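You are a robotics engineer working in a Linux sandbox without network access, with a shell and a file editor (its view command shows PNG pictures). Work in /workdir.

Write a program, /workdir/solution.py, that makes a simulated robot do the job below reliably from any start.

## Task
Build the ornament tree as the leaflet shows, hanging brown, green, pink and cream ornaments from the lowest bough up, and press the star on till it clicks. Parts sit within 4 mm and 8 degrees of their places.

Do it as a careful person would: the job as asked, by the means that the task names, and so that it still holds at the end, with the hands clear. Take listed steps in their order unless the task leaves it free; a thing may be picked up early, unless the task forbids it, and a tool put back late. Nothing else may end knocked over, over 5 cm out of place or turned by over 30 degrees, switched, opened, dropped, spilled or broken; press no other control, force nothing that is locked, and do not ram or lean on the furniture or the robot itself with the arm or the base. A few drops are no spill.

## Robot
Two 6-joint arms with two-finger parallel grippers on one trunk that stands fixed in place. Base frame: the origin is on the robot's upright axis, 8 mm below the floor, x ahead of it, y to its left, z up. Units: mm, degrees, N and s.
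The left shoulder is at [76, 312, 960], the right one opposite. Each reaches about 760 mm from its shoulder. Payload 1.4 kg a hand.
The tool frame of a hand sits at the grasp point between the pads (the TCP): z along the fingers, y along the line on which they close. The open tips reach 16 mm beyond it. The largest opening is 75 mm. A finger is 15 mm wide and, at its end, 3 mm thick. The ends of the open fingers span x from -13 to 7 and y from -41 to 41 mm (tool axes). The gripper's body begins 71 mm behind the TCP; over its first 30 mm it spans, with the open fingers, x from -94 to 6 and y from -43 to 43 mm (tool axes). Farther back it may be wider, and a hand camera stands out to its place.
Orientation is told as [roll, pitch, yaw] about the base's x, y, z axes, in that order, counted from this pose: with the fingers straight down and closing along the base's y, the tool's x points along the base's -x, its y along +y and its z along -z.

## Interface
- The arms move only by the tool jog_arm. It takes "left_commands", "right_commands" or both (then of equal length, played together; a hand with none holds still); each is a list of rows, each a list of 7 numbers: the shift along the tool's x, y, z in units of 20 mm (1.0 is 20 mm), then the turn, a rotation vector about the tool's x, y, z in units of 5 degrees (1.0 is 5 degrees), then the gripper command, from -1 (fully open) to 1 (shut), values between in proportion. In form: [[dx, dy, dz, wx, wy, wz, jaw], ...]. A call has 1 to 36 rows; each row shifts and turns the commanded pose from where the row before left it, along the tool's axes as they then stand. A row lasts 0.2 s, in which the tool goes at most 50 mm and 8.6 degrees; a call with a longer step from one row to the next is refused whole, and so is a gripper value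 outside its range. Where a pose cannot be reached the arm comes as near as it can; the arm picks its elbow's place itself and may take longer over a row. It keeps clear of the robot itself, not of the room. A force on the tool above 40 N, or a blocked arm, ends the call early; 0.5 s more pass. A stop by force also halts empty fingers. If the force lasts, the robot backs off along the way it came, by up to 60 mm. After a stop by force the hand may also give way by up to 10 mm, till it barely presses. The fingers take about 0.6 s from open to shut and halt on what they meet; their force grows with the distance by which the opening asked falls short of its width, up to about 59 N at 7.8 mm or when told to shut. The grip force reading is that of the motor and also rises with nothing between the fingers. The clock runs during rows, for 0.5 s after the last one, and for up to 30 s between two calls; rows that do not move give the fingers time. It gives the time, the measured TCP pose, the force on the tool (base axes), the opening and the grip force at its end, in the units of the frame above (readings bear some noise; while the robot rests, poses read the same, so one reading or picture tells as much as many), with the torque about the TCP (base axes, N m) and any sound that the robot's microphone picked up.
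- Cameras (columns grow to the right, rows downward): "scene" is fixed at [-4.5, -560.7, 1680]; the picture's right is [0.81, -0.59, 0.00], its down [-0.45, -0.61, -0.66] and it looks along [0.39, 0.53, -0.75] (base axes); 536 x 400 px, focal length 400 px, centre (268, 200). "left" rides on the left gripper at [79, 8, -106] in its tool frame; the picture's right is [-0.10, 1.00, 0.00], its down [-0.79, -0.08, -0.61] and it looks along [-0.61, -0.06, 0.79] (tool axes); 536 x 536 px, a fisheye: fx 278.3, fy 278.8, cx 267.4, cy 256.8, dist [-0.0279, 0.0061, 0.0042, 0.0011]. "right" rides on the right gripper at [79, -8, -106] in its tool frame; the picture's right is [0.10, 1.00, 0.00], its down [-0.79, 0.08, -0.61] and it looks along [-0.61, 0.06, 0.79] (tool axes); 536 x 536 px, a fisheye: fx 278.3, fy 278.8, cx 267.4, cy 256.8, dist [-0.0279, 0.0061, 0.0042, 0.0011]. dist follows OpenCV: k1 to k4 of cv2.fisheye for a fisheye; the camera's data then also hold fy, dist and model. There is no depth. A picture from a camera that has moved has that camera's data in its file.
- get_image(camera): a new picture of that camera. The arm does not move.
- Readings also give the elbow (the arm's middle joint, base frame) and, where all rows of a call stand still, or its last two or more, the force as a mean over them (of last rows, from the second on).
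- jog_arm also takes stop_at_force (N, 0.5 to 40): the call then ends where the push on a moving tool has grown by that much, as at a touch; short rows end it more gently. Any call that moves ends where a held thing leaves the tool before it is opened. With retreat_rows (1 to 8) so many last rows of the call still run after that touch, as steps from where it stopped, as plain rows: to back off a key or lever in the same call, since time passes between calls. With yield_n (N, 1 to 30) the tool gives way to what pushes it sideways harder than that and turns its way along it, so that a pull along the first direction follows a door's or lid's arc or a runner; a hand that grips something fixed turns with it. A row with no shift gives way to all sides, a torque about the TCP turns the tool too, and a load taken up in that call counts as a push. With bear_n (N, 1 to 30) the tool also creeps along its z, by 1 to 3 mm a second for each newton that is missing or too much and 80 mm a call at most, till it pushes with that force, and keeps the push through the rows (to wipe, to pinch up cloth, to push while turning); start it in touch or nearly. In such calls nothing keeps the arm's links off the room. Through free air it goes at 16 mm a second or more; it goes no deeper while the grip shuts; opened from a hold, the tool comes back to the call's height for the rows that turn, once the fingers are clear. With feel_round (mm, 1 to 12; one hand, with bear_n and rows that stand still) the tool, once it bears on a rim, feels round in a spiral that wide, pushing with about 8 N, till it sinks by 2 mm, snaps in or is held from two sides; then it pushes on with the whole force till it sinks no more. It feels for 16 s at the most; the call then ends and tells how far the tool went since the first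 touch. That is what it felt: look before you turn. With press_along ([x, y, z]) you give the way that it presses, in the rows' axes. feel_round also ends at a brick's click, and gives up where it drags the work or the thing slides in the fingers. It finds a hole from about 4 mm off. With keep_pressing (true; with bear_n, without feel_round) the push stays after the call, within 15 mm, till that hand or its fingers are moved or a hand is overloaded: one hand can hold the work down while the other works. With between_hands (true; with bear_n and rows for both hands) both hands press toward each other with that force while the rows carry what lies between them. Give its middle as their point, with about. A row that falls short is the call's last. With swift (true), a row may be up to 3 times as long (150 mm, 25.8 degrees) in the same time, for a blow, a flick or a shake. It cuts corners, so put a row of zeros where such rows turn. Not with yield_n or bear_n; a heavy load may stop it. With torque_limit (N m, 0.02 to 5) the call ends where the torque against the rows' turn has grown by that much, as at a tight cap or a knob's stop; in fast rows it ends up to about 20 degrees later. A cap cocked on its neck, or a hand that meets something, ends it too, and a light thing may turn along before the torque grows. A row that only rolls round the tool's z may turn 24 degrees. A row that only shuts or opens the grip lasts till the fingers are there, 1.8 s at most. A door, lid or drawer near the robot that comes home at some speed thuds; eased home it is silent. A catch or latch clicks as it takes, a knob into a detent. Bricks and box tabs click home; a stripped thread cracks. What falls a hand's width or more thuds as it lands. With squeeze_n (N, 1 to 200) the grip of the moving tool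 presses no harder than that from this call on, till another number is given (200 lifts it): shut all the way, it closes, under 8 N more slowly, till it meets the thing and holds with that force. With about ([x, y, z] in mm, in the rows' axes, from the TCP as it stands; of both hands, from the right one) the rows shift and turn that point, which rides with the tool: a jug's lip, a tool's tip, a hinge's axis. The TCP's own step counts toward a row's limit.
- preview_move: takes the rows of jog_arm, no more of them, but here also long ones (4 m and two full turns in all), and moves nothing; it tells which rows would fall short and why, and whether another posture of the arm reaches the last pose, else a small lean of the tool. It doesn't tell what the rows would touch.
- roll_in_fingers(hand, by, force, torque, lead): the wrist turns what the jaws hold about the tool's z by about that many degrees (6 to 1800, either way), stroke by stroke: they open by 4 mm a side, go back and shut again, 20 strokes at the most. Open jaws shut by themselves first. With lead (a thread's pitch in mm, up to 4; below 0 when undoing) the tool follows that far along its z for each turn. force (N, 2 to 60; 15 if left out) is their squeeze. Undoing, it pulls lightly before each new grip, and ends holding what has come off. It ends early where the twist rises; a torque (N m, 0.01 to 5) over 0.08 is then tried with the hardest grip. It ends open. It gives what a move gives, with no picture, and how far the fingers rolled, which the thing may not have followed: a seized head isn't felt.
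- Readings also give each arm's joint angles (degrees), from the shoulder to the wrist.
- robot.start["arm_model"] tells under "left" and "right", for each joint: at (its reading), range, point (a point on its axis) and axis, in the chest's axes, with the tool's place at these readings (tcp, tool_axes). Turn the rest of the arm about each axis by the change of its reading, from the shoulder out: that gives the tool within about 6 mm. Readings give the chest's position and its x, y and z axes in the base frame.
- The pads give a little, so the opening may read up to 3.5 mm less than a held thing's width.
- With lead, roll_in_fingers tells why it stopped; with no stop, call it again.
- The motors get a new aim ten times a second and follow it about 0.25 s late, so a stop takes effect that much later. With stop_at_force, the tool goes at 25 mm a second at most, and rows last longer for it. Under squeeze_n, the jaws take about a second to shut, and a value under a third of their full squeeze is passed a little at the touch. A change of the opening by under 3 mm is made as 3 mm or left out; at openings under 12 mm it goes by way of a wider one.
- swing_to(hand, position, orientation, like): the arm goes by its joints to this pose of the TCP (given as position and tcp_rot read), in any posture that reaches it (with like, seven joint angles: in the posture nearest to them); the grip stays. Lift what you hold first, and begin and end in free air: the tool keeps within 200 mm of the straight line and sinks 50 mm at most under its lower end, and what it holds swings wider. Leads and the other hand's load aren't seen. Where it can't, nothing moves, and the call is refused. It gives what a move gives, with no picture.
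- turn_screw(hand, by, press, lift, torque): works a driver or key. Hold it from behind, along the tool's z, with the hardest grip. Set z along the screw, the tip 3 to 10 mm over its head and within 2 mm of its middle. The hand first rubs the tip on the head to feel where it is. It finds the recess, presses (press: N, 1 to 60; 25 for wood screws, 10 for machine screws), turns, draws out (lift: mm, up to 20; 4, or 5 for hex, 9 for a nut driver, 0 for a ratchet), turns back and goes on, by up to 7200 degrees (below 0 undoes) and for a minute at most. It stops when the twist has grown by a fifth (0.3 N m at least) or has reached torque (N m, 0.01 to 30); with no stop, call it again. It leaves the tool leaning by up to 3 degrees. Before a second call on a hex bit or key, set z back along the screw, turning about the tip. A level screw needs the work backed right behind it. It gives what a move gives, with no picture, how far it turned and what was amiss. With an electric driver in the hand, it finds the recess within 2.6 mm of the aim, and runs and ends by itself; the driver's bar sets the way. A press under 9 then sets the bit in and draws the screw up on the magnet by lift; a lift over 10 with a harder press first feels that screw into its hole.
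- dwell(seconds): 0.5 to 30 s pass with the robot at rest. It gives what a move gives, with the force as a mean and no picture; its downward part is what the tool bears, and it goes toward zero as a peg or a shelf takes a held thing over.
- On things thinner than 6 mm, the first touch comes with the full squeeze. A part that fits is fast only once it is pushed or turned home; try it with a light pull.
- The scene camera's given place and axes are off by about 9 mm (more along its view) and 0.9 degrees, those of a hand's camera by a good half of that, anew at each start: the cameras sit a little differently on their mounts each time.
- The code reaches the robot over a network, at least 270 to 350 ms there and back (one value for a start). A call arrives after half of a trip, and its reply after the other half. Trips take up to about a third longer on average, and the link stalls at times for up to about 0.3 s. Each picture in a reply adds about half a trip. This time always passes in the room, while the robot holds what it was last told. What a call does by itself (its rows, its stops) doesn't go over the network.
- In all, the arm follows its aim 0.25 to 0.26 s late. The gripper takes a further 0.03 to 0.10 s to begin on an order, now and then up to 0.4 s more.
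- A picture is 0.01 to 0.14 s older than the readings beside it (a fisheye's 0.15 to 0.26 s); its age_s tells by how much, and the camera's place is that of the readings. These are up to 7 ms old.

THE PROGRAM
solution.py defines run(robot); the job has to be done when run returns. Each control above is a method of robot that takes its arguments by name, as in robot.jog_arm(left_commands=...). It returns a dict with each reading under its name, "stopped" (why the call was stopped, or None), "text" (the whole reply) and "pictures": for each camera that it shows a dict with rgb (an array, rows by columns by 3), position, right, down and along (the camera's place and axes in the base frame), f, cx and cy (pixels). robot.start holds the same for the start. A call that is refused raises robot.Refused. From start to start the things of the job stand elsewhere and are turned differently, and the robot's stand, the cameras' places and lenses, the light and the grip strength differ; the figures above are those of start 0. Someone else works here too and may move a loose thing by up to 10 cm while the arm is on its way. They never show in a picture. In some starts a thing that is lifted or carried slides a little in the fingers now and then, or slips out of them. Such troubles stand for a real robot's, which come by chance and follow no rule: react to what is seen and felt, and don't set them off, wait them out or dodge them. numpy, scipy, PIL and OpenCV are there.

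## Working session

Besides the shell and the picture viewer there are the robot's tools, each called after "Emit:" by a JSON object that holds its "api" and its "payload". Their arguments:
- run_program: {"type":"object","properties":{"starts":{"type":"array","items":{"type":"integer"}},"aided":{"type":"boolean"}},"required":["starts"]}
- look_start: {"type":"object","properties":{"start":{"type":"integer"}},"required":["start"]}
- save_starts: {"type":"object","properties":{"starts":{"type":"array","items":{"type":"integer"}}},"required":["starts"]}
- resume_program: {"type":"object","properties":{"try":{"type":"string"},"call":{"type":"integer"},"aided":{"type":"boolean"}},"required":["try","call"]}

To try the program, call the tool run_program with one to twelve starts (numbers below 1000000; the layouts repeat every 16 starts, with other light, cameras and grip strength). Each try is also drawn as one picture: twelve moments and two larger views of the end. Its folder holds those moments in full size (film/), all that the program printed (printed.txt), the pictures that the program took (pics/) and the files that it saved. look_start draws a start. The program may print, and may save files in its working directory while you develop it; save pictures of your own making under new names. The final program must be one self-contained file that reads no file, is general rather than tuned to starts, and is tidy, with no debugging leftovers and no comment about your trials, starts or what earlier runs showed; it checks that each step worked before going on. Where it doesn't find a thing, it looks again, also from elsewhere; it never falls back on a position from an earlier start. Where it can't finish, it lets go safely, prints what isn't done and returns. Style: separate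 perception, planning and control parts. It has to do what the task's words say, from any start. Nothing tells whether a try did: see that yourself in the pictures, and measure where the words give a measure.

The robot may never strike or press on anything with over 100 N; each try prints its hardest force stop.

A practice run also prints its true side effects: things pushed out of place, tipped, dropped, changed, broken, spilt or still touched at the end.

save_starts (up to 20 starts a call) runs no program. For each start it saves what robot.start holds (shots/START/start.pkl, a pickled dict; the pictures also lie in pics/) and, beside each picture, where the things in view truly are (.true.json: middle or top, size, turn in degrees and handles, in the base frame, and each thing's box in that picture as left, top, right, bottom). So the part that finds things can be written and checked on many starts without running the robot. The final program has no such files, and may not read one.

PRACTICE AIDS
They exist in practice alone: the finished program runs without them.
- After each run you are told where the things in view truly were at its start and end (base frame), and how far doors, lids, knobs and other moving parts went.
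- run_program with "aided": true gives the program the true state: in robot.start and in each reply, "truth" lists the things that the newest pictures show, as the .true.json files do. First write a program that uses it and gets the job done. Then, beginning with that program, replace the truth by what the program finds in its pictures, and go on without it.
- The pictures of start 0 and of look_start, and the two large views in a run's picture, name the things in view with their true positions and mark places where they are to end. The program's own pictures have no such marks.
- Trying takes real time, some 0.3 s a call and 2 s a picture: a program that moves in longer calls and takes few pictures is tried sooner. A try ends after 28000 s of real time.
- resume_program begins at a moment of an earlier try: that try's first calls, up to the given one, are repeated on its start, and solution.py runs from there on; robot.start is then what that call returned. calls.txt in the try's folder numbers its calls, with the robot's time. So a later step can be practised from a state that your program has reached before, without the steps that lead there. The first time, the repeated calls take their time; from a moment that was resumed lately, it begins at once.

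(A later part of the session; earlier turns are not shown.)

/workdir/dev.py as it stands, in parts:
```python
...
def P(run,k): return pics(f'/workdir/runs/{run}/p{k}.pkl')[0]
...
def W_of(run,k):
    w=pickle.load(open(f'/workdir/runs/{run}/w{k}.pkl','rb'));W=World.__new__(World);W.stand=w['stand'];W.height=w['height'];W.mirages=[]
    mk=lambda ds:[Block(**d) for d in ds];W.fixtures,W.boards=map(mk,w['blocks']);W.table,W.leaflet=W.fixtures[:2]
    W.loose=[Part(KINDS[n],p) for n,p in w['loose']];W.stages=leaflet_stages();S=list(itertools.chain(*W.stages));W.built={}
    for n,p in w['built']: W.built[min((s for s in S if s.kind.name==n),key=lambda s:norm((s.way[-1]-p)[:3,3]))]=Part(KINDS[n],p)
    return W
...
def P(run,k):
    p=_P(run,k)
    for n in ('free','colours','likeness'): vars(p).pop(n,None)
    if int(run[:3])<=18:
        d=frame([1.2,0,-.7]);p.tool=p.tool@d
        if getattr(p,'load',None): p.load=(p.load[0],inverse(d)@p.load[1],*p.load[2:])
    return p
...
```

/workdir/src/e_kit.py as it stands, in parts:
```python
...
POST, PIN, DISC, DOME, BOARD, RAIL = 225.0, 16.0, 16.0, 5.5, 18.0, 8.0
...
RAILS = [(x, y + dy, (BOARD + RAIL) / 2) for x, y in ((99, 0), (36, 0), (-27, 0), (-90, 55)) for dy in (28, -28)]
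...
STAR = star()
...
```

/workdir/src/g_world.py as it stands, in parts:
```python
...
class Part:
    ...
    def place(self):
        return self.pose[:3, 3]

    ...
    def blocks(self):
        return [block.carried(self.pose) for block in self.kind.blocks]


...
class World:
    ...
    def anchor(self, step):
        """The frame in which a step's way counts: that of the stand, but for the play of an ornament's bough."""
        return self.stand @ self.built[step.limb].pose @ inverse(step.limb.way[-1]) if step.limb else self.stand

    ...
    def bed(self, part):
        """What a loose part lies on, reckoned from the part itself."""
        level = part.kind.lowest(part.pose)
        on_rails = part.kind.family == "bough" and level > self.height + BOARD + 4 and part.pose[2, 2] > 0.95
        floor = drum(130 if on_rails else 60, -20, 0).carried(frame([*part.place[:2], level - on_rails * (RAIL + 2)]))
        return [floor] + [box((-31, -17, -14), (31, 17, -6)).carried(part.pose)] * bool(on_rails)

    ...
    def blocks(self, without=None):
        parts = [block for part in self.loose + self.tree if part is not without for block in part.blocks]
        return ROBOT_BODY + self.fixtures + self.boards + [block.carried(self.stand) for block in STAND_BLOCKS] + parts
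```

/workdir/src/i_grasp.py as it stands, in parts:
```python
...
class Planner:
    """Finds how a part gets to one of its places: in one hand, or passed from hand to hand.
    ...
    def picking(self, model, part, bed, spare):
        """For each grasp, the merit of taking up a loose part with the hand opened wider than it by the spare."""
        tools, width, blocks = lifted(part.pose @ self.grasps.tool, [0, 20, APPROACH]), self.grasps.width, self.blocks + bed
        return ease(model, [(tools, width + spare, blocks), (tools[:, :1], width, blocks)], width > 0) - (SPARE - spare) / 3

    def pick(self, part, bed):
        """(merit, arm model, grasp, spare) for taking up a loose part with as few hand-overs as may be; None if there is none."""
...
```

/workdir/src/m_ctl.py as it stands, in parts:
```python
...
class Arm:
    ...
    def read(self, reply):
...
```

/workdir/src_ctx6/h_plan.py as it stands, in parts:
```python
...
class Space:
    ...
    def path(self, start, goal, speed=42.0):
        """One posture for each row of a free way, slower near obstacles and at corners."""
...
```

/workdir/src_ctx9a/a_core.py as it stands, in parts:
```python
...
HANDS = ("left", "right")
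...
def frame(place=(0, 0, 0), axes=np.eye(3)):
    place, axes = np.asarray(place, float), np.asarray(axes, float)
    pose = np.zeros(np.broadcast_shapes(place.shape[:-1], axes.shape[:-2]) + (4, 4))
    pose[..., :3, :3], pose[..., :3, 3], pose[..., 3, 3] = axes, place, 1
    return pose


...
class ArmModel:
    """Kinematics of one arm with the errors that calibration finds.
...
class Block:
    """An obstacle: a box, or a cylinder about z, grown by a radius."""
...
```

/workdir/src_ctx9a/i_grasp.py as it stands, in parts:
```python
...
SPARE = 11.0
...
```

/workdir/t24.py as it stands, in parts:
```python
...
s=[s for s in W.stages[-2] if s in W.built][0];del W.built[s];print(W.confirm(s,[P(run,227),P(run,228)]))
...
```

```bash
cd /workdir && cat dev.py t24.py t30.py mk.sh src/x.py; cat /tmp/o1.txt | tail -20
```

```text
import os
os.environ['OMP_NUM_THREADS']='1';os.environ['OPENBLAS_NUM_THREADS']='1'
import time,glob,pickle,json,sys
for _f in sorted(glob.glob('/workdir/src/[a-z]_*.py')): exec(compile(open(_f).read(),_f,'exec'))
np.set_printoptions(precision=2,suppress=True,linewidth=170)
from mont import mont
def rpy_pose(p,r): return frame(p,Rotation.from_euler('xyz',r,degrees=True).as_matrix()@np.diag([-1.,1,-1]))
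def mounts(s):
    d=pickle.load(open(f'/workdir/shots/{s}/start.pkl','rb'))
    return {h:inverse(rpy_pose(d[h+'_position'],d[h+'_tcp_rot']))@stated_camera(d['pictures'][h]) for h in HANDS}
def crop(p,c,half,scale,pts=None,flip=True,gain=1):
    u=p.project(np.asarray(c,float)) if len(c)==3 else np.asarray(c,float);s=-scale if flip else scale;W=round(2*half*scale)
    M=np.array([[s,0,W/2-s*u[0]],[0,s,W/2-s*u[1]]]);im=cv2.warpAffine(cv2.convertScaleAbs(p.rgb[...,::-1],alpha=gain),M,(W,W),flags=cv2.INTER_CUBIC)
    for k,P in enumerate(pts or []):
        P=np.atleast_2d(P);uv=p.project(P) if P.shape[-1]==3 else P
        for x in uv*s+M[:,2]:
            if abs(x).max()<1e4: cv2.circle(im,tuple(int(v) for v in np.round(x*4)),4,[(0,0,255),(255,255,0),(255,0,255),(0,255,0)][k%4],-1,cv2.LINE_AA,2)
    return im
def pics(path):
    out=[]
    for d in pickle.load(open(path,'rb')) if isinstance(path,str) else path:
        p=Picture.__new__(Picture);p.__dict__.update(d);out.append(p)
    return out
def ortho(p,origin,ax,ay,xr,yr,res=0.25,grid=10,gain=1):
    xs=np.arange(xr[0],xr[1],res);ys=np.arange(yr[1],yr[0],-res)
    uv=p.project(np.asarray(origin,float)+xs[None,:,None]*ax+ys[:,None,None]*ay).astype(np.float32)
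    im=cv2.remap(cv2.convertScaleAbs(p.rgb[...,::-1],alpha=gain),uv,None,cv2.INTER_CUBIC)
    if grid:
        for x in range(int(np.ceil(xr[0]/grid))*grid,int(xr[1]),grid):
            for y in range(int(np.ceil(yr[0]/grid))*grid,int(yr[1]),grid):
                cv2.circle(im,(int(round((x-xr[0])/res)),int(round((yr[1]-y)/res))),2 if x%(5*grid)==0 and y%(5*grid)==0 else 1,(0,0,255) if x==0 or y==0 else (255,255,0),-1)
    return im
def cal(s):
    P,E,L=pickle.load(open(f'/workdir/cal/{s}.pkl','rb'));return pics(P),{h:ArmModel(h,E[h]) for h in HANDS},L

def show(gs,p,half=None,size=300,c=None,gain=1.3):
    g=gs[0];c=g.pose[:3,3] if c is None else c;h=(half or 45)*278/norm(c-p.eye)
    return crop(p,c,h,size/2/h,[apply(g.pose,m[1]) for g in gs for m in visible_marks(g,gs,p)],gain=gain)
def truth(s):
    T={}
    for f in glob.glob(f'/workdir/shots/{s}/pics/*.true.json'):
        for t in json.load(open(f))['things']: T[(t['name'],*t['centre'])]=t
    return list(T.values())
def true_places(s,kind,T):
    t=truth(s);st=[x for x in t if 'stand' in x['name']][0];d=T[:3,3]-np.add(st['centre'],[0,0,112.5])
    w=kind.name.split();return [(x['centre']+d,x['yaw'],x['tilt']) for x in t if all(a in x['name'].split() for a in w) and (kind is not TRUNK or 'turned' in x['name'])]
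def world(s): return pickle.load(open(f'/workdir/cal/w{s}.pkl','rb'))
def edges(b):
    if b.cylinder: return apply(b.pose,circle(b.half[0],16)+b.half[2]*EZ)
    c=mirrored(b.half);return apply(b.pose,np.concatenate([np.linspace(p,q,30) for p,q in itertools.combinations(c,2) if (p!=q).sum()==1]))
def snapped(s):
    W=world(s)
    for p in W.loose:
        if p.kind.family=='bough' or angle(p.pose[:3,2],EZ)<8: p.pose=frame([*p.place[:2],W.height+18+{'bough':14,'bead':17.5,'trunk':32.5,'ornament':22}[p.kind.family]])@turn(EZ,bearing(p.pose[:3,0]))
    K={k.name:k for k in KIT}
    for p in W.loose: p.kind=K[p.kind.name]
    return W

KINDS={k.name:k for k in KIT}
def P(run,k): return pics(f'/workdir/runs/{run}/p{k}.pkl')[0]
def pairs(run):
    """(holder picture, other picture) taken one after the other"""
    n=len(glob.glob(f'/workdir/runs/{run}/p[0-9]*.pkl'));A=[P(run,k) for k in range(22,n)];k=0
    while k<len(A)-1:
        a,b=A[k],A[k+1]
        if a.load and not b.load and a.hand!=b.hand and norm(b.eye-a.tool[:3,3])<300 and angle(a.tool[:3,3]-b.eye,b.pose[:3,2])<60: yield a,b;k+=1
        k+=1
def spot_of(a):
    if len(a.load)>2: return a.load[2]
    return inverse(a.load[1])[:3,3]*{'bough':EX,'trunk':EZ,'star':EZ}.get(KINDS[a.load[0]].family,0)
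def survey_pics(run,n=18):
    A=[P(run,k) for k in range(n)]
    for p in A:
        for k in ('free','colours','likeness'): vars(p).pop(k,None)
    return A
def W_of(run,k):
    w=pickle.load(open(f'/workdir/runs/{run}/w{k}.pkl','rb'));W=World.__new__(World);W.stand=w['stand'];W.height=w['height'];W.mirages=[]
    mk=lambda ds:[Block(**d) for d in ds];W.fixtures,W.boards=map(mk,w['blocks']);W.table,W.leaflet=W.fixtures[:2]
    W.loose=[Part(KINDS[n],p) for n,p in w['loose']];W.stages=leaflet_stages();S=list(itertools.chain(*W.stages));W.built={}
    for n,p in w['built']: W.built[min((s for s in S if s.kind.name==n),key=lambda s:norm((s.way[-1]-p)[:3,3]))]=Part(KINDS[n],p)
    return W
def fingers(p): return np.concatenate([along_line(apply(p.tool,(FINGERTIP+p.opening/2*EY)*[1,s,1]),1.5)[0] for s in (1,-1)])
def marks(gs,p): return [apply(g.pose,m[1]) for g in gs for m in visible_marks(g,gs,p)]
_P=P
def P(run,k):
    p=_P(run,k)
    for n in ('free','colours','likeness'): vars(p).pop(n,None)
    if int(run[:3])<=18:
        d=frame([1.2,0,-.7]);p.tool=p.tool@d
        if getattr(p,'load',None): p.load=(p.load[0],inverse(d)@p.load[1],*p.load[2:])
    return p
def aims(run):
    """(a,b,world) for pairs at the tree"""
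    Ws=[W_of(run,k) for k in range(1,18) if os.path.exists(f'/workdir/runs/{run}/w{k}.pkl')];lvl=0
    for a,b in pairs(run):
        kind=KINDS[a.load[0]];p=a.tool@a.load[1]
        if kind.family=='ornament':
            lvl=ORNAMENTS.index(kind)+1;k=4*lvl-2
            if len(Ws)<k: continue
            if len(Ws)>k and norm(Ws[k].tree[-1].place-p[:3,3])>70: k+=1
            W=Ws[k-1];s=min(W.stages[3*lvl-1],key=lambda s:norm((W.stand@s.way[0]-p)[:3,3]))
            if norm(apply(W.stand@s.way[0],42*EZ)-apply(p,42*EZ))<30: yield a,b,W,s
        else:
            k={'trunk':0,'bead':4*lvl,'bough':4*lvl+1,'star':16}[kind.family];W=copy.copy(Ws[min(max(k,1),len(Ws))-1])
            if not k: W.built={}
            if norm((p-W.stand)[:2,3])<15 and p[2,3]-W.stand[2,3]<90: yield a,b,W,None
# smoke test of the logging wrappers
exec(open('dev.py').read());exec(open('src/x.py').read());os.chdir('/tmp')
run='018_start17';W=W_of(run,15);a,b=P(run,236),P(run,237);s=[s for s in W.stages[-2] if s not in W.built][0]
def f():
    def g():
        sc=W.scaffold(s);W.adopt(s,sc,*fit_load(Part(KINDS[a.load[0]],a.load[1]),spot_of(a),[a,b],sc,True))
    g()
f()
s=[s for s in W.stages[-2] if s in W.built][0];del W.built[s];print(W.confirm(s,[P(run,227),P(run,228)]))
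print(W.examine([p for p in W.loose if 'cream' in p.kind.name][0],[P(run,229),P(run,230)]))
print(W.square_up([P(run,k) for k in range(240,244)]))
M=ArmModel('left',a.errors);sp=Space(M,W.blocks(),40,carried_spheres(a.load[1],KINDS[a.load[0]].spheres));rng=np.random.default_rng(0)
for sh in ([],ROBOT_BODY): print(Trip(replace(sp,shunned=sh),M.solve(P(run,235).tool),M.solve(a.tool),rng).poses().shape)
A=survey_pics('018_start16');M={h:ArmModel(h) for h in HANDS};C=Calibration(A,M);st,v=find_stand(A);C.level(np.degrees(np.cross(EZ,st[:3,2])),v)
W=World(A,C.cloud,find_stand(A)[0]);print({k.name:W.missing(k) for k in KIT})
print(building_ease(list(M.values()),W,W.stand,rng))
# can dropped parts be picked?
exec(open('dev.py').read())
rng=np.random.default_rng(int(sys.argv[1]));res={};FAM=sys.argv[2].split();t00=time.time()
runs=[d[5:] for d in sorted(glob.glob('runs/023_*'))+sorted(glob.glob('runs/020_*')) if os.path.exists(d+'/w15.pkl')]
while time.time()-t00<int(sys.argv[3]):
    run=rng.choice(runs);M=[ArmModel(h,next(P(run,k) for k in range(30,99) if P(run,k).hand==h).errors) for h in HANDS]
    k=rng.integers(1,17)
    if not os.path.exists(f'runs/{run}/w{k}.pkl'): continue
    W=W_of(run,k);W.boards+=[Block(W.boards[0].pose @ frame(place), (16, 4, RAIL / 2)) for place in RAILS]
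    S=next([s for s in st if s not in W.built] for st in W.stages if any(s not in W.built for s in st));K=S[0].kind
    if K.family[:2] not in FAM: continue
    for p in [p for p in W.loose if p.kind is K][:1]: W.loose.remove(p)
    B=[b for b in W.blocks() if b is not W.table]
    for _ in range(200):
        xy=rng.uniform([220,-350],[620,600]);on=min(b.distance(np.r_[xy,b.pose[2,3]][None])[0] for b in W.boards[:2])<0
        tilt={'ornament':rng.choice([0,70,101,124]),'bead':rng.choice([0,90,90]),'trunk':94.5,'bough':rng.choice([0,180,90],p=[.45,.45,.1]),'star':86}[K.family]
        spin={'bough':90,'star':90}.get(K.family,rng.uniform(0,180))
        pose=turn(EZ,rng.uniform(0,360))@turn(EY,tilt)@turn(EZ,spin);pose=frame([*xy,W.height+on*BOARD-K.lowest(pose)])@pose
        pts=np.c_[K.corners,np.zeros(len(K.corners))]
        free=lambda p:gaps(carried_spheres(raised(p,3),K.spheres),B).min()>-1.5 and gaps(carried_spheres(raised(p,3),pts),B).min()>0 and W.table.distance(np.r_[p[:2,3],W.height-5][None])[0]<0
        if free(pose):
            d=rotation(rng.uniform(0,360)*EZ)@EX*2
            for _ in range({'bough':8,'star':12}.get(K.family,40)*(not on)):
                if free(frame(d)@pose): pose=frame(d)@pose
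            break
    part=Part(K,pose);W.loose.append(part);t=time.time()
    for lee in (0,3,6):
        Pl=Planner(M,{s:W.anchor(s) for s in S},W.blocks(part),W.table,rng,lee);o=Pl.pick(part,W.bed(part))
        n=1 if o else sum((Pl.picking(m,part,W.bed(part),TIGHT)>-99).sum() for m in M)
        if o or not n: break
    res.setdefault(K.family,[]).append(('ok' if o[3]==SPARE else 'tight')+('*' if K is STAR and o[2].force[0]<10 else '') if o else 'noplan' if n else 'nograsp')
    if not o: print(run,k,K.name,pose[:3,3].round(),tilt,pose[:3,0].round(1),'on'*int(on),n,'stand',round(norm((pose-W.stand)[:2,3])),'board',round(min(b.distance(pose[None,:3,3])[0] for b in W.boards[:2])),'leaf',round(W.leaflet.distance(pose[None,:3,3])[0]),round(time.time()-t),flush=True)
for f,v in res.items(): print(f,{x:v.count(x) for x in set(v)})
#!/bin/bash
# usage: mk.sh SECONDS file... ; builds a practice solution.py with a hard real-time watchdog
T=$1; shift
( sed "s/WATCHDOG_S/$T/" src/dog.py; cat "$@" ) > solution.py && python3 -m py_compile solution.py && date
import pickle,time,sys
np.set_printoptions(precision=2,suppress=True,linewidth=170)
PICS=[];JOGS=[]
_jog=Arm.jog
def _j(self,rows,**o):
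    try: return _jog(self,rows,**o)
    finally:
        r=self.reply;odd=[l for l in r['text'].splitlines() if l.strip() and not l.startswith(('stops so far','left_','right_','chest','time_s','left joints','right joints'))]
        print(f"{'!!' if odd else '  '}{r['time_s']:.0f} {self.hand[0]} n{len(rows)}",o or '',self.tool[:3,3].round(1),'lead',twist_between(self.stated,self.aim).round(1),'F',self.force.round(),'w',self.opening,' '.join(odd)[:300])
Arm.jog=_j
_pic=Arm.picture
def _p(self):
    p=_pic(self);p.n=len(PICS);p.errors=self.model.errors;p.load=self.load and (self.load.kind.name,self.load.pose,self.grasp.spot[0]);PICS.append(0);pickle.dump([p.__dict__],open(f'p{p.n}.pkl','wb'));return p
Arm.picture=_p
_lv=Calibration.level
def _l(self,*a):
    _lv(self,*a);n=len(self.pictures)/2;both=(sum_by(self.point,1.*(self.view<n)*(self.miss<1))>0)&(sum_by(self.point,1.*(self.view>=n)*(self.miss<1))>0);print('LINKS',both.sum())
Calibration.level=_l
_sv=Scout.survey
def _s(self,j):
    _sv(self,j);W=self.world;print('SURVEY',round(time.process_time()),W.stand[:3,3],{k.name:W.missing(k) for k in KIT if W.missing(k)})
Scout.survey=_s
_cf=World.confirm
def _c(self,step,ps):
    r=_cf(self,step,ps);pickle.dump(dict(stand=self.stand,built=[(p.kind.name,p.pose) for p in self.built.values()],loose=[(p.kind.name,p.pose) for p in self.loose],height=self.height,blocks=[[b.__dict__ for b in x] for x in (self.fixtures,self.boards)]),open(f'w{len(self.built)}.pkl','wb'));return r
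World.confirm=_c
NS=[0]
def shot(gs,views,c,half=45,name=''):
    ims=[]
    for p in views:
        u=p.project(c);h=half*278/norm(c-p.eye);s=-150/h;M=np.array([[s,0,150-s*u[0]],[0,s,150-s*u[1]]]);im=cv2.warpAffine(cv2.convertScaleAbs(p.rgb[...,::-1],alpha=1.3),M,(300,300),flags=cv2.INTER_CUBIC)
        for k,g in enumerate(gs):
            for m in visible_marks(g,gs,p):
                for x in p.project(apply(g.pose,m[1]))*s+M[:,2]: cv2.circle(im,tuple(int(v) for v in np.round(x*4)),3,[(0,0,255),(255,255,0),(255,0,255),(0,255,0)][k%4],-1,cv2.LINE_AA,2)
        cv2.putText(im,f'{NS[0]} {name} {p.hand[0]}{p.n}',(3,14),0,0.45,(255,255,255));ims.append(im)
    cv2.imwrite(f'd{NS[0]:03d}.png',np.hstack(ims));print('shot',NS[0],name,' | '.join(f'{g.support:.2f} '+' '.join(f'{k}{v:.2f}' for k,v in g.seen.items()) for g in gs if g.seen));NS[0]+=1
_fit=fit;LAST={}
def fit(gs,ps,*a,**k):
    v=_fit(gs,ps,*a,**k)
    if sys._getframe(1).f_code.co_name=='best_fit': LAST[id(gs[0])]=v
    return v
_bf=best_fit
def best_fit(r,ps,*a,**k):
    LAST.clear();p0=r[0].pose;g=_bf(r,ps,*a,**k);f=sys._getframe(1).f_code.co_name
    if f=='adopt': print('   limb',round(g.merit,2),twist_between(p0,g.pose).round(1));return g
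    if f not in('best_of','find_stand'): shot([g,*k.get('screens',())],LAST[id(g)],g.pose[:3,3],55,f)
    print('   rivals',np.array([x.merit for x in r]),twist_between(p0,g.pose).round(1));return g
_fl=fit_load
def fit_load(load,spot,ps,others=(),unsure=False):
    p0=load.pose;c=ps[0].tool[:3,3]
    try: v,(g,h)=_fl(load,spot,ps,others,unsure)
    except Setback: shot([Guess(load.kind.shape,ps[0].tool@p0)],ps,c,55,'LOST');raise
    shot([g,*others,h],v,apply(g.pose,15*EZ*(load.kind.family=='ornament')),55,sys._getframe(2).f_code.co_name)
    print('   inhand',twist_between(p0,load.pose).round(1),'discord',(apply(v[1].pose@inverse(ps[1].pose),c)-c).round(1));return v,[g,h]
_co=Trip.corners
def _k(self):
    t=time.process_time()
    try: w=_co(self)
    except Setback: print('NOWAY',self.space.model.side,self.ends.round(1).tolist(),self.room.round());raise
    if len(w)>2: print('   trip',len(w),round(time.process_time()-t),'top',self.space.model.tool(w)[:,2,3].max().round(),'load'*bool(len(self.space.load)))
    return w
Trip.corners=_k
PATIENCE=4
_run=run
def run(robot):
    import traceback
    try: _run(robot)
    except Exception as e:
        print('Giving CRASH',traceback.format_exc());sys.stdout.flush();sys.tracebacklimit=0;raise RuntimeError('crash, see log.txt') from None
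023_start60 14 cream drop [559. 220. 774.] 124 [-0.8 -0.5 -0.3]  0 stand 91 board 150 leaf 150 1
023_start34 4 bead [ 594. -328.  749.] 90 [0.5 0.7 0.6]  0 stand 631 board 185 leaf 567 0
020_start20 10 pink drop [683. 405. 770.] 124 [ 0.4  0.5 -0.8]  0 stand 318 board 257 leaf 106 0
020_start20 4 bead [424. 118. 754.] 90 [ 0.4  0.3 -0.9]  1 stand 239 board 19 leaf 209 19
020_start20 7 green ball [643. 288. 760.] 70 [ 0.4 -0.9  0.2]  0 stand 281 board 196 leaf 60 0
020_start21 6 green ball [ 323. -388.  768.] 70 [-0.2  0.7  0.7]  0 stand 515 board 118 leaf 721 0
020_start22 10 pink drop [177. 211. 763.] 70 [-0.8  0.3  0.6]  0 stand 154 board 146 leaf 403 1
020_start17 6 green ball [606.  56. 766.] 70 [-0.3  0.9  0.2]  0 stand 102 board 92 leaf 103 1
020_start22 12 bead [641. 442. 757.] 90 [ 0.  -0.5  0.8]  0 stand 393 board 197 leaf 74 0
023_start30 12 bead [ 622. -204.  757.] 90 [-0.8  0.6  0.2]  30 stand 474 board 73 leaf 381 39
020_start21 8 bead [621. 105. 762.] 90 [-0.2  0.6  0.8]  9 stand 209 board 160 leaf 164 36
ornament {'ok': 60, 'nograsp': 6}
bead {'tight': 1, 'ok': 18, 'noplan': 3, 'nograsp': 2}
```

```bash
cd /workdir && cat > t41.py <<'E'
# star pick in every layout
exec(open('dev.py').read())
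runs=sys.argv[1:]
for run in runs:
    rng=np.random.default_rng(1)
    M=[ArmModel(h,next(P(run,k) for k in range(24,99) if P(run,k).hand==h).errors) for h in HANDS]
    k=max(k for k in range(1,17) if os.path.exists(f'runs/{run}/w{k}.pkl'))
    W=W_of(run,k);W.boards+=[Block(W.boards[0].pose @ frame(place), (16, 4, RAIL / 2)) for place in RAILS]
    S=W.stages[-1];st=[p for p in W.loose if p.kind is STAR]
    if not st: print(run,'no star');continue
    part=st[0];W.loose=[part];t=time.time()
    W.built={s:Part(s.kind,s.way[-1]) for sg in W.stages[:-1] for s in sg}
    for lee in (0,):
        Pl=Planner(M,{s:W.anchor(s) for s in S},W.blocks(part),W.table,rng,lee);o=Pl.pick(part,W.bed(part))
    G=Pl.grasps
    cnt={sp:[[int(((Pl.picking(m,part,W.bed(part),sp)>-99)&(G.width==w)).sum()) for w in (20,10,35,50)] for m in M] for sp in (SPARE,TIGHT)}
    print(run,k,part.place.round(),o and (round(o[0],1),o[1].side,o[2].width,o[2].force,o[3]),cnt,round(time.time()-t),flush=True)
E
(timeout 500 python3 t41.py 023_start29 023_start24 023_start25 023_start27 023_start31 > /tmp/a.txt 2>&1 &) ; timeout 500 python3 t24.py 2>&1 | tail -20; sleep 45; cat /tmp/a.txt
```

```text
   limb 0.89 [-0.4  0.1  0.6  2.1 -0.5  0.1]
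shot 1 confirm 0.74 cream0.75 wood0.68 wire0.71 | 0.81 wood0.87 walnut0.67 fir0.80 wire0.86 | 0.90 fir0.93 wire0.84
   rivals [0.72 0.58 0.72] [-0.1 -1.4  0.3  0.4 -1.4 -1.4]
CONFIRM [-0.5  1.3  0.3 -0.9  1.1 -1.4]
True
shot 2 examine 0.67 cream0.65 wood0.60 wire0.69
   rivals [0.64 0.64 0.41 0.64 0.64 0.64 0.41 0.65] [-0.7  0.   1.5  0.8 -0.2  5. ]
True
shot 3 square_up 0.77 wood0.82 walnut0.79 fir0.74 wire0.78
   rivals [0.27 0.27 0.28 0.29 0.31 0.32 0.78 0.78 0.78 0.78 0.78 0.33 0.3  0.3  0.29 0.28 0.29 0.29] [-0.4 -0.7 -0.3  0.1 -0.1 80.3]
True
   trip 3 0 top 1148.0 load
(18, 4, 4)
   trip 3 0 top 1148.0 load
(23, 4, 4)
   rivals [0.83 0.79 0.83] [  0.1   1.3  12.1   0.6   0.6 113.6]
LINKS 135
   rivals [0.83 0.81 0.83] [  0.9  -1.1  16.    0.    0.  113.5]
{'star': 0, 'bead': 0, 'longest bough': 0, 'long bough': 0, 'short bough': 0, 'shortest bough': 0, 'trunk': 0, 'cream drop': 0, 'pink drop': 0, 'green ball': 0, 'brown ball': 0}
-16.173323782629815
023_start29 16 [242. 453. 752.] (np.float64(-7.9), 1, array([20.]), array([200.]), 11.0) {11.0: [[2, 0, 15, 3], [0, 0, 0, 0]], 6.0: [[126, 0, 16, 4], [0, 0, 0, 0]]} 9
023_start24 13 [296. 434. 760.] (np.float64(-4.1), 1, array([20.]), array([200.]), 11.0) {11.0: [[29, 0, 309, 319], [0, 0, 0, 0]], 6.0: [[35, 0, 313, 323], [0, 0, 0, 0]]} 4
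023_start25 2 [331. 241. 755.] (np.float64(-4.2), 1, array([20.]), array([200.]), 11.0) {11.0: [[26, 0, 115, 64], [0, 0, 9, 0]], 6.0: [[39, 0, 157, 84], [2, 0, 12, 2]]} 6
023_start27 13 [374. 209. 750.] (np.float64(-4.1), 1, array([20.]), array([200.]), 11.0) {11.0: [[175, 0, 5, 1], [0, 0, 0, 0]], 6.0: [[234, 0, 5, 1], [0, 0, 0, 0]]} 6
023_start31 2 [243. 444. 754.] (np.float64(-3.6), 1, array([20.]), array([200.]), 11.0) {11.0: [[393, 0, 99, 14], [0, 0, 0, 0]], 6.0: [[472, 0, 100, 14], [0, 0, 0, 0]]} 5
```

```bash
cd /workdir && cp -r src src_ctx10a && ./mk.sh 7000 src/[a-z]_*.py src/x.py
```

```text
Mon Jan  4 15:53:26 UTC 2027
```

Emit:
{"api": "run_program", "payload": {"starts": [40,41,43,45,47,50,35,37]}}

```text
start 40: the program ran to its end; ended at 2690 s after 916 calls; force stops 0; side effects: none; picture: runs/024_start40/film.png
truly, at the start (base frame, mm): ornament tree stand middle [339.0, 218.0, 867.0], turned -167.0 degrees; turned trunk middle [195.0, -119.0, 789.0], turned -102.0 degrees; longest fir bough middle [505.0, 538.0, 772.0], turned -95.0 degrees; little brown paper ball middle [248.0, 121.0, 757.0], turned 130.0 degrees; little brown paper ball middle [213.0, -63.0, 795.0], turned -113.0 degrees; trunk bead middle [247.0, -180.0, 774.0], turned -113.0 degrees; long fir bough middle [442.0, 543.0, 772.0], turned -95.0 degrees; little green paper ball middle [312.0, -18.0, 795.0], turned -113.0 degrees; little green paper ball middle [281.0, -91.0, 795.0], turned -113.0 degrees; trunk bead middle [306.0, -205.0, 774.0], turned -113.0 degrees; short fir bough middle [380.0, 549.0, 772.0], turned -95.0 degrees; little pink paper drop middle [380.0, -46.0, 795.0], turned -113.0 degrees; little pink paper drop middle [350.0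, -120.0, 795.0], turned -113.0 degrees; trunk bead middle [366.0, -230.0, 774.0], turned -113.0 degrees; shortest fir bough middle [322.0, 610.0, 772.0], turned -95.0 degrees; little cream paper drop middle [449.0, -75.0, 795.0], turned -113.0 degrees
truly, at the end (base frame, mm): ornament tree stand middle [339.0, 214.0, 867.0], turned -166.0 degrees; turned trunk middle [338.0, 214.0, 793.0], turned 14.0 degrees; longest fir bough middle [339.0, 214.0, 833.0], turned -166.0 degrees; little brown paper ball middle [446.0, 239.0, 796.0], turned -167.0 degrees; little brown paper ball middle [232.0, 189.0, 796.0], turned 13.0 degrees; trunk bead middle [339.0, 214.0, 855.0], turned -166.0 degrees; long fir bough middle [339.0, 214.0, 879.0], turned -76.0 degrees; little green paper ball middle [316.0, 303.0, 842.0], turned -71.0 degrees; little green paper ball middle [362.0, 125.0, 842.0], turned -75.0 degrees; trunk bead middle [338.0, 214.0, 902.0], turned -77.0 degrees; short fir bough middle [339.0, 214.0, 926.0], turned -166.0 degrees; little pink paper drop middle [269.0, 198.0, 889.0], turned 13.0 degrees; little pink paper drop middle [408.0, 232.0, 889.0], turned 15.0 degrees; trunk bead middle [339.0, 214.0, 949.0], turned -77.0 degrees; shortest fir bough middle [339.0, 214.0, 973.0], turned -76.0 degrees; little cream paper drop middle [327.0, 266.0, 936.0], turned -76.0 degrees

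start 41: the program ran to its end; ended at 2037 s after 718 calls; force stops 0; side effects: none; picture: runs/024_start41/film.png
truly, at the start (base frame, mm): ornament tree stand middle [449.0, 33.0, 874.0], turned 133.0 degrees; turned trunk middle [266.0, -350.0, 796.0], turned -62.0 degrees; longest fir bough middle [571.0, 321.0, 778.0], turned -99.0 degrees; little brown paper ball middle [306.0, -171.0, 802.0], turned -125.0 degrees; little brown paper ball middle [273.0, -249.0, 802.0], turned 93.0 degrees; trunk bead middle [348.0, -387.0, 781.0], turned -92.0 degrees; long fir bough middle [509.0, 331.0, 778.0], turned -99.0 degrees; little green paper ball middle [423.0, -100.0, 763.0], turned -150.0 degrees; little green paper ball middle [349.0, -292.0, 802.0], turned -92.0 degrees; trunk bead middle [412.0, -390.0, 781.0], turned -92.0 degrees; short fir bough middle [447.0, 341.0, 778.0], turned -99.0 degrees; little pink paper drop middle [426.0, -215.0, 802.0], turned -92.0 degrees; little pink paper drop middle [423.0, -295.0, 802.0], turned -92.0 degrees; trunk bead middle [477.0, -392.0, 781.0], turned -92.0 degrees; shortest fir bough middle [393.0, 406.0, 778.0], turned -99.0 degrees; little cream paper drop middle [500.0, -218.0, 802.0], turned -92.0 degrees
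truly, at the end (base frame, mm): ornament tree stand middle [453.0, 27.0, 874.0], turned 134.0 degrees; turned trunk middle [453.0, 26.0, 800.0], turned 45.0 degrees; longest fir bough middle [453.0, 27.0, 839.0], turned -136.0 degrees; little brown paper ball middle [375.0, -50.0, 802.0], turned -135.0 degrees; little brown paper ball middle [531.0, 104.0, 802.0], turned 45.0 degrees; trunk bead middle [453.0, 27.0, 956.0], turned -135.0 degrees; long fir bough middle [453.0, 27.0, 886.0], turned -46.0 degrees; little green paper ball middle [389.0, 93.0, 849.0], turned 134.0 degrees; little green paper ball middle [518.0, -38.0, 849.0], turned -45.0 degrees; trunk bead middle [453.0, 27.0, 862.0], turned -136.0 degrees; short fir bough middle [453.0, 27.0, 933.0], turned 44.0 degrees; little pink paper drop middle [403.0, -24.0, 896.0], turned 45.0 degrees; little pink paper drop middle [505.0, 76.0, 896.0], turned -142.0 degrees; trunk bead middle [453.0, 26.0, 909.0], turned -46.0 degrees; shortest fir bough middle [453.0, 27.0, 980.0], turned -46.0 degrees; little cream paper drop middle [415.0, 65.0, 943.0], turned -44.0 degrees

start 43: the program ran to its end; ended at 2690 s after 932 calls; force stops 0; side effects: none; picture: runs/024_start43/film.png
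truly, at the start (base frame, mm): ornament tree stand middle [411.0, 59.0, 863.0], turned -111.0 degrees; turned trunk middle [331.0, -269.0, 785.0], turned -58.0 degrees; longest fir bough middle [560.0, 374.0, 768.0], turned -85.0 degrees; little brown paper ball middle [361.0, -109.0, 791.0], turned -91.0 degrees; little brown paper ball middle [359.0, -189.0, 791.0], turned -91.0 degrees; trunk bead middle [433.0, -286.0, 770.0], turned -91.0 degrees; long fir bough middle [497.0, 369.0, 768.0], turned -85.0 degrees; little green paper ball middle [435.0, -111.0, 791.0], turned -91.0 degrees; little green paper ball middle [371.0, -394.0, 753.0], turned 32.0 degrees; trunk bead middle [498.0, -287.0, 770.0], turned -91.0 degrees; short fir bough middle [434.0, 364.0, 768.0], turned -85.0 degrees; little pink paper drop middle [509.0, -112.0, 791.0], turned -91.0 degrees; little pink paper drop middle [507.0, -192.0, 791.0], turned -91.0 degrees; trunk bead middle [563.0, -288.0, 770.0], turned -91.0 degrees; shortest fir bough middle [367.0, 413.0, 768.0], turned -85.0 degrees; little cream paper drop middle [583.0, -113.0, 791.0], turned -91.0 degrees
truly, at the end (base frame, mm): ornament tree stand middle [413.0, 59.0, 863.0], turned -109.0 degrees; turned trunk middle [413.0, 59.0, 789.0], turned -20.0 degrees; longest fir bough middle [413.0, 59.0, 829.0], turned -19.0 degrees; little brown paper ball middle [309.0, 94.0, 792.0], turned 164.0 degrees; little brown paper ball middle [517.0, 22.0, 792.0], turned 160.0 degrees; trunk bead middle [413.0, 59.0, 851.0], turned -20.0 degrees; long fir bough middle [413.0, 59.0, 876.0], turned -109.0 degrees; little green paper ball middle [385.0, -28.0, 839.0], turned -108.0 degrees; little green paper ball middle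 [444.0, 146.0, 839.0], turned -109.0 degrees; trunk bead middle [413.0, 59.0, 898.0], turned -109.0 degrees; short fir bough middle [413.0, 59.0, 923.0], turned -19.0 degrees; little pink paper drop middle [346.0, 83.0, 886.0], turned 160.0 degrees; little pink paper drop middle [481.0, 35.0, 886.0], turned -20.0 degrees; trunk bead middle [413.0, 59.0, 945.0], turned -109.0 degrees; shortest fir bough middle [413.0, 59.0, 970.0], turned -109.0 degrees; little cream paper drop middle [397.0, 8.0, 933.0], turned -114.0 degrees

start 45: the program ran to its end; ended at 2942 s after 1000 calls; force stops 0; side effects: none; picture: runs/024_start45/film.png
truly, at the start (base frame, mm): ornament tree stand middle [400.0, 168.0, 868.0], turned 136.0 degrees; turned trunk middle [423.0, 3.0, 790.0], turned 74.0 degrees; longest fir bough middle [489.0, 530.0, 773.0], turned -79.0 degrees; little brown paper ball middle [335.0, -207.0, 796.0], turned -114.0 degrees; little brown paper ball middle [338.0, -329.0, 758.0], turned 143.0 degrees; trunk bead middle [420.0, -214.0, 775.0], turned -94.0 degrees; long fir bough middle [427.0, 518.0, 773.0], turned -79.0 degrees; little green paper ball middle [419.0, -322.0, 758.0], turned 177.0 degrees; little green paper ball middle [335.0, 6.0, 796.0], turned 3.0 degrees; trunk bead middle [485.0, -219.0, 775.0], turned -94.0 degrees; short fir bough middle [365.0, 506.0, 773.0], turned -79.0 degrees; little pink paper drop middle [505.0, -45.0, 796.0], turned -94.0 degrees; little pink paper drop middle [499.0, -125.0, 796.0], turned -94.0 degrees; trunk bead middle [549.0, -224.0, 775.0], turned -94.0 degrees; shortest fir bough middle [293.0, 548.0, 773.0], turned -79.0 degrees; little cream paper drop middle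 [578.0, -51.0, 796.0], turned -94.0 degrees
truly, at the end (base frame, mm): ornament tree stand middle [402.0, 169.0, 868.0], turned 132.0 degrees; turned trunk middle [402.0, 169.0, 794.0], turned -138.0 degrees; longest fir bough middle [402.0, 169.0, 834.0], turned -48.0 degrees; little brown paper ball middle [327.0, 250.0, 797.0], turned 133.0 degrees; little brown paper ball middle [477.0, 89.0, 797.0], turned -47.0 degrees; trunk bead middle [402.0, 169.0, 856.0], turned -48.0 degrees; long fir bough middle [402.0, 169.0, 881.0], turned -138.0 degrees; little green paper ball middle [471.0, 230.0, 844.0], turned 42.0 degrees; little green paper ball middle [335.0, 107.0, 844.0], turned 44.0 degrees; trunk bead middle [402.0, 169.0, 903.0], turned -47.0 degrees; short fir bough middle [402.0, 169.0, 928.0], turned -48.0 degrees; little pink paper drop middle [353.0, 222.0, 891.0], turned -47.0 degrees; little pink paper drop middle [450.0, 115.0, 891.0], turned -50.0 degrees; trunk bead middle [402.0, 169.0, 950.0], turned -47.0 degrees; shortest fir bough middle [402.0, 169.0, 975.0], turned -138.0 degrees; little cream paper drop middle [363.0, 132.0, 938.0], turned -135.0 degrees

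start 47: the program ran to its end; ended at 2755 s after 965 calls; force stops 0; side effects: none; picture: runs/024_start47/film.png
truly, at the start (base frame, mm): ornament tree stand middle [469.0, 166.0, 862.0], turned -170.0 degrees; turned trunk middle [221.0, -338.0, 750.0], turned -32.0 degrees; longest fir bough middle [510.0, 432.0, 767.0], turned -102.0 degrees; little brown paper ball middle [255.0, -230.0, 790.0], turned 64.0 degrees; little brown paper ball middle [256.0, -141.0, 790.0], turned -100.0 degrees; trunk bead middle [315.0, -247.0, 769.0], turned -100.0 degrees; long fir bough middle [448.0, 445.0, 767.0], turned -102.0 degrees; little green paper ball middle [365.0, 26.0, 752.0], turned 165.0 degrees; little green paper ball middle [329.0, -153.0, 790.0], turned -100.0 degrees; trunk bead middle [379.0, -258.0, 769.0], turned -100.0 degrees; short fir bough middle [386.0, 458.0, 767.0], turned -102.0 degrees; little pink paper drop middle [415.0, -86.0, 790.0], turned -100.0 degrees; little pink paper drop middle [402.0, -165.0, 790.0], turned -100.0 degrees; trunk bead middle [444.0, -269.0, 769.0], turned -100.0 degrees; shortest fir bough middle [336.0, 524.0, 767.0], turned -102.0 degrees; little cream paper drop middle [488.0, -99.0, 790.0], turned -100.0 degrees
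truly, at the end (base frame, mm): ornament tree stand middle [522.0, 83.0, 862.0], turned -166.0 degrees; turned trunk middle [522.0, 83.0, 788.0], turned 105.0 degrees; longest fir bough middle [522.0, 83.0, 828.0], turned 105.0 degrees; little brown paper ball middle [548.0, -23.0, 791.0], turned -76.0 degrees; little brown paper ball middle [495.0, 190.0, 791.0], turned -76.0 degrees; trunk bead middle [522.0, 84.0, 944.0], turned -75.0 degrees; long fir bough middle [522.0, 84.0, 875.0], turned -166.0 degrees; little green paper ball middle [433.0, 60.0, 838.0], turned -165.0 degrees; little green paper ball middle [611.0, 106.0, 838.0], turned -170.0 degrees; trunk bead middle [522.0, 83.0, 897.0], turned -75.0 degrees; short fir bough middle [522.0, 84.0, 922.0], turned -76.0 degrees; little pink paper drop middle [504.0, 153.0, 885.0], turned -75.0 degrees; little pink paper drop middle [538.0, 14.0, 885.0], turned -77.0 degrees; trunk bead middle [522.0, 83.0, 850.0], turned -75.0 degrees; shortest fir bough middle [522.0, 83.0, 969.0], turned -166.0 degrees; little cream paper drop middle [470.0, 71.0, 932.0], turned -174.0 degrees

start 50: the program ran to its end; ended at 2362 s after 796 calls; force stops 0; side effects: none; picture: runs/024_start50/film.png
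truly, at the start (base frame, mm): ornament tree stand middle [466.0, 286.0, 873.0], turned 3.0 degrees; turned trunk middle [317.0, -88.0, 795.0], turned -60.0 degrees; longest fir bough middle [475.0, 590.0, 778.0], turned -86.0 degrees; little brown paper ball middle [321.0, 57.0, 801.0], turned -84.0 degrees; little brown paper ball middle [329.0, -22.0, 801.0], turned -84.0 degrees; trunk bead middle [414.0, -109.0, 780.0], turned -84.0 degrees; long fir bough middle [412.0, 586.0, 778.0], turned -86.0 degrees; little green paper ball middle [368.0, -231.0, 763.0], turned -135.0 degrees; little green paper ball middle [399.0, -58.0, 801.0], turned -168.0 degrees; trunk bead middle [479.0, -103.0, 780.0], turned -84.0 degrees; short fir bough middle [349.0, 581.0, 778.0], turned -86.0 degrees; little pink paper drop middle [468.0, 72.0, 801.0], turned -84.0 degrees; little pink paper drop middle [476.0, -7.0, 801.0], turned -84.0 degrees; trunk bead middle [544.0, -96.0, 780.0], turned -84.0 degrees; shortest fir bough middle [282.0, 632.0, 778.0], turned -86.0 degrees; little cream paper drop middle [542.0, 80.0, 801.0], turned -84.0 degrees
truly, at the end (base frame, mm): ornament tree stand middle [496.0, 237.0, 873.0], turned 3.0 degrees; turned trunk middle [496.0, 237.0, 799.0], turned 2.0 degrees; longest fir bough middle [496.0, 237.0, 839.0], turned -86.0 degrees; little brown paper ball middle [489.0, 347.0, 802.0], turned -87.0 degrees; little brown paper ball middle [505.0, 127.0, 802.0], turned -85.0 degrees; trunk bead middle [496.0, 237.0, 955.0], turned -87.0 degrees; long fir bough middle [496.0, 237.0, 886.0], turned -177.0 degrees; little green paper ball middle [588.0, 241.0, 849.0], turned 6.0 degrees; little green paper ball middle [404.0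, 231.0, 849.0], turned 6.0 degrees; trunk bead middle [496.0, 237.0, 908.0], turned -88.0 degrees; short fir bough middle [496.0, 237.0, 933.0], turned -87.0 degrees; little pink paper drop middle [493.0, 309.0, 896.0], turned -85.0 degrees; little pink paper drop middle [499.0, 165.0, 896.0], turned -96.0 degrees; trunk bead middle [496.0, 237.0, 861.0], turned 95.0 degrees; shortest fir bough middle [681.0, -88.0, 752.0], turned 143.0 degrees; little cream paper drop middle [542.0, 80.0, 801.0], turned -84.0 degrees

start 35: the program ran to its end; ended at 2784 s after 992 calls; force stops 0; side effects: none; picture: runs/024_start35/film.png
truly, at the start (base frame, mm): ornament tree stand middle [447.0, 13.0, 865.0], turned -107.0 degrees; turned trunk middle [231.0, -440.0, 753.0], turned 158.0 degrees; longest fir bough middle [643.0, 262.0, 770.0], turned -99.0 degrees; little brown paper ball middle [321.0, -139.0, 793.0], turned -83.0 degrees; little brown paper ball middle [300.0, -256.0, 793.0], turned -110.0 degrees; trunk bead middle [340.0, -371.0, 772.0], turned -110.0 degrees; long fir bough middle [581.0, 272.0, 770.0], turned -99.0 degrees; little green paper ball middle [396.0, -205.0, 793.0], turned -110.0 degrees; little green paper ball middle [370.0, -281.0, 793.0], turned -110.0 degrees; trunk bead middle [401.0, -393.0, 772.0], turned -110.0 degrees; short fir bough middle [519.0, 282.0, 770.0], turned -99.0 degrees; little pink paper drop middle [466.0, -230.0, 793.0], turned -110.0 degrees; little pink paper drop middle [439.0, -305.0, 793.0], turned -110.0 degrees; trunk bead middle [462.0, -414.0, 772.0], turned -110.0 degrees; shortest fir bough middle [465.0, 347.0, 770.0], turned -99.0 degrees; little cream paper drop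 middle [536.0, -255.0, 793.0], turned -110.0 degrees
truly, at the end (base frame, mm): ornament tree stand middle [440.0, 13.0, 865.0], turned -111.0 degrees; turned trunk middle [440.0, 13.0, 791.0], turned -21.0 degrees; longest fir bough middle [440.0, 13.0, 831.0], turned -112.0 degrees; little brown paper ball middle [398.0, -89.0, 794.0], turned -112.0 degrees; little brown paper ball middle [481.0, 115.0, 794.0], turned -112.0 degrees; trunk bead middle [440.0, 14.0, 853.0], turned -112.0 degrees; long fir bough middle [440.0, 13.0, 878.0], turned 159.0 degrees; little green paper ball middle [354.0, 47.0, 841.0], turned 155.0 degrees; little green paper ball middle [525.0, -20.0, 841.0], turned -22.0 degrees; trunk bead middle [440.0, 14.0, 900.0], turned -111.0 degrees; short fir bough middle [440.0, 13.0, 925.0], turned 69.0 degrees; little pink paper drop middle [415.0, -54.0, 888.0], turned -114.0 degrees; little pink paper drop middle [467.0, 80.0, 888.0], turned 69.0 degrees; trunk bead middle [440.0, 13.0, 947.0], turned -111.0 degrees; shortest fir bough middle [440.0, 13.0, 972.0], turned 159.0 degrees; little cream paper drop middle [390.0, 32.0, 935.0], turned -20.0 degrees

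start 37: the program ran to its end; ended at 2174 s after 747 calls; force stops 0; side effects: none; picture: runs/024_start37/film.png
truly, at the start (base frame, mm): ornament tree stand middle [397.0, 195.0, 866.0], turned -174.0 degrees; turned trunk middle [209.0, -298.0, 754.0], turned 168.0 degrees; longest fir bough middle [522.0, 454.0, 770.0], turned -98.0 degrees; little brown paper ball middle [293.0, 8.0, 794.0], turned 116.0 degrees; little brown paper ball middle [258.0, -174.0, 794.0], turned -167.0 degrees; trunk bead middle [317.0, -217.0, 773.0], turned -101.0 degrees; long fir bough middle [460.0, 463.0, 770.0], turned -98.0 degrees; little green paper ball middle [349.0, -45.0, 794.0], turned -101.0 degrees; little green paper ball middle [334.0, -123.0, 794.0], turned -101.0 degrees; trunk bead middle [381.0, -229.0, 773.0], turned -101.0 degrees; short fir bough middle [398.0, 472.0, 770.0], turned -98.0 degrees; little pink paper drop middle [422.0, -59.0, 794.0], turned -101.0 degrees; little pink paper drop middle [406.0, -137.0, 794.0], turned -101.0 degrees; trunk bead middle [445.0, -242.0, 773.0], turned -101.0 degrees; shortest fir bough middle [344.0, 536.0, 770.0], turned -98.0 degrees; little cream paper drop middle [495.0, -73.0, 794.0], turned -101.0 degrees
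truly, at the end (base frame, mm): ornament tree stand middle [398.0, 196.0, 866.0], turned -177.0 degrees; turned trunk middle [399.0, 197.0, 792.0], turned 93.0 degrees; longest fir bough middle [399.0, 196.0, 831.0], turned 93.0 degrees; little brown paper ball middle [392.0, 306.0, 794.0], turned -87.0 degrees; little brown paper ball middle [405.0, 87.0, 794.0], turned 94.0 degrees; trunk bead middle [398.0, 196.0, 854.0], turned 3.0 degrees; long fir bough middle [398.0, 196.0, 878.0], turned -177.0 degrees; little green paper ball middle [307.0, 193.0, 841.0], turned 0.0 degrees; little green paper ball middle [490.0, 202.0, 841.0], turned 3.0 degrees; trunk bead middle [398.0, 196.0, 901.0], turned -87.0 degrees; short fir bough middle [398.0, 196.0, 925.0], turned -87.0 degrees; little pink paper drop middle [396.0, 268.0, 888.0], turned -86.0 degrees; little pink paper drop middle [403.0, 125.0, 888.0], turned -90.0 degrees; trunk bead middle [398.0, 196.0, 948.0], turned -87.0 degrees; shortest fir bough middle [398.0, 197.0, 972.0], turned -177.0 degrees; little cream paper drop middle [345.0, 194.0, 935.0], turned 1.0 degrees
```

```bash
cd /workdir; for s in 40 41 43 45 47 50 35 37; do echo "--- $s"; grep -n -E "^(Trying|Giving|Not done|The tree|The hands|NOWAY|!!)" runs/024_start$s/log.txt | cut -c1-200; done; cat runs/024_start47/printed.txt | tail; ls runs/024_start47 | grep -v -E "^(p[0-9]|d[0-9]|w[0-9])"
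```

```text
--- 40
132:Trying again: the trunk did not go onto the post.
215:Trying again: the trunk did not go onto the post.
243:Trying again: found no grasp in which to place the trunk.
1320:!!2615 r n3  [ 334.2  214.7 1030.7] lead [  0.6  -2.  -13.5  -3.5   0.3  -0.2] F [2. 6. 4.] w 9.0 heard: snap
1380:The tree is complete.
--- 41
1020:!!1955 r n3  [ 457.7   22.8 1027.7] lead [-10.1  -9.3 -47.   -6.6   8.   -0.2] F [-1. -1. 10.] w 9.0 heard: snap
1080:The tree is complete.
--- 43
102:Trying again: the trunk is not in its place.
349:!!774 r n19  [554.3   9.6 811.5] lead [0. 0. 0. 0. 0. 0.] F [-1. -2. -0.] w 29.6 stopped in row 15 (right hand): the held thing left the tool; the commanded pose is now the measured one
350:Trying again: the brown ball slipped out of the right hand.
395:!!937 l n7  [573.7  37.2 800. ] lead [0. 0. 0. 0. 0. 0.] F [-1.  0. -0.] w 21.1 stopped in row 7 (left hand): the held thing left the tool; the commanded pose is now the measured one
396:Trying again: the brown ball slipped out of the left hand.
1266:!!2611 r n3  [ 409.6   57.3 1027.6] lead [ -5.4   4.1 -14.5  -0.5   3.9   1.5] F [ 2. -4.  4.] w 9.2 heard: snap
1328:The tree is complete.
--- 45
1173:Trying again: found no grasp in which to place the star.
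1187:NOWAY 1 [[67.7, 68.5, 56.5, 43.1, 162.1, -92.3], [55.6, -20.1, 118.5, 36.4, 130.7, 39.9]] [34. 40.]
1188:Trying again: found no free way for the arm.
1311:Trying again: found no grasp in which to place the star.
1440:Trying again: found no grasp in which to place the star.
1463:Giving up: the left hand missed the star.
1468:Not done: star.
--- 47
295:Trying again: the brown ball is not in its place.
667:Trying again: found no grasp in which to place the green ball.
682:NOWAY -1 [[16.6, 22.4, 79.7, 38.3, 27.8, -80.6], [72.0, 76.5, 52.0, -77.7, 163.7, -41.4]] [29. 25.]
683:Trying again: found no free way for the arm.
962:Trying again: the bead is no longer where it was.
1287:!!2608 r n1  [400.8  18.2 934.5] lead [0. 0. 0. 0. 0. 0.] F [-1. -1. -2.] w 21.4 right hand out of reach, approached as far as the arm can: row 1 (row 1: the arm can't take that pose from this po
1331:!!2671 l n3  [510.7 103.2 980.2] lead [-13.6   2.5 -33.4   1.4  10.2   0.7] F [-1.  1. 10.] w 18.8 heard: snap
1392:The tree is complete.
--- 50
74:Trying again: the place of the trunk is not to be seen.
84:NOWAY -1 [[13.7, 30.4, 72.4, 50.1, 54.2, 86.2], [79.6, 54.8, 91.3, -67.6, 135.3, -80.8]] [39. 30.]
85:Trying again: found no free way for the arm.
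104:NOWAY -1 [[79.2, 50.5, 99.3, -77.8, 153.5, -20.9], [-35.0, -28.0, 100.0, 75.0, 90.0, -20.0]] [26. 30.]
338:Trying again: the place of the brown ball is not to be seen.
354:NOWAY -1 [[31.2, 45.0, 40.5, 47.1, 36.1, -86.6], [70.1, 35.4, 122.1, -56.5, 114.6, -99.0]] [44. 26.]
355:Trying again: found no free way for the arm.
367:NOWAY -1 [[30.1, 61.3, 28.2, 20.2, 24.1, -69.6], [76.5, 48.5, 91.0, -62.1, 166.9, 54.8]] [18. 23.]
368:Trying again: found no free way for the arm.
388:NOWAY -1 [[73.4, 44.3, 109.9, -56.2, 122.6, -49.9], [-35.0, -28.0, 100.0, 75.0, 90.0, -20.0]] [20. 30.]
541:Trying again: the bead did not go onto the post.
1032:!!2185 l n34  [ 452.5 -115.7  938.8] lead [0. 0. 0. 0. 0. 0.] F [ 0. -1.  0.] w 0.0 heard: thud stopped in row 32 (left hand): the held thing left the tool; the commanded pose is now the measured
1033:Trying again: the shortest bough slipped out of the left hand.
1068:Trying again: found no way to take the shortest bough to its place.
1074:Trying again: found no way to take the shortest bough to its place.
1081:Trying again: found no way to take the shortest bough to its place.
1087:Giving up: found no way to take the shortest bough to its place.
1093:Not done: shortest bough, cream drop, cream drop, star.
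--- 35
264:Trying again: the brown ball is not in its place.
331:Trying again: the brown ball is not in its place.
675:Trying again: the place of the green ball is not to be seen.
1407:!!2705 r n3  [ 435.2    9.5 1027.2] lead [-11.2 -10.  -30.5  -4.    6.8  -1.5] F [-4. -2.  9.] w 9.2 heard: snap
1467:The tree is complete.
--- 37
1054:Trying again: the star did not go onto the post.
1079:!!2101 r n3  [ 404.7  195.2 1023.7] lead [ -2.1  -1.  -15.1  -2.4   2.6  -0.3] F [ 0. -1.  3.] w 9.0 heard: snap
1139:The tree is complete.
calls.txt
film
film.png
log.txt
pics
printed.txt
solution.py
watchdog.txt
```

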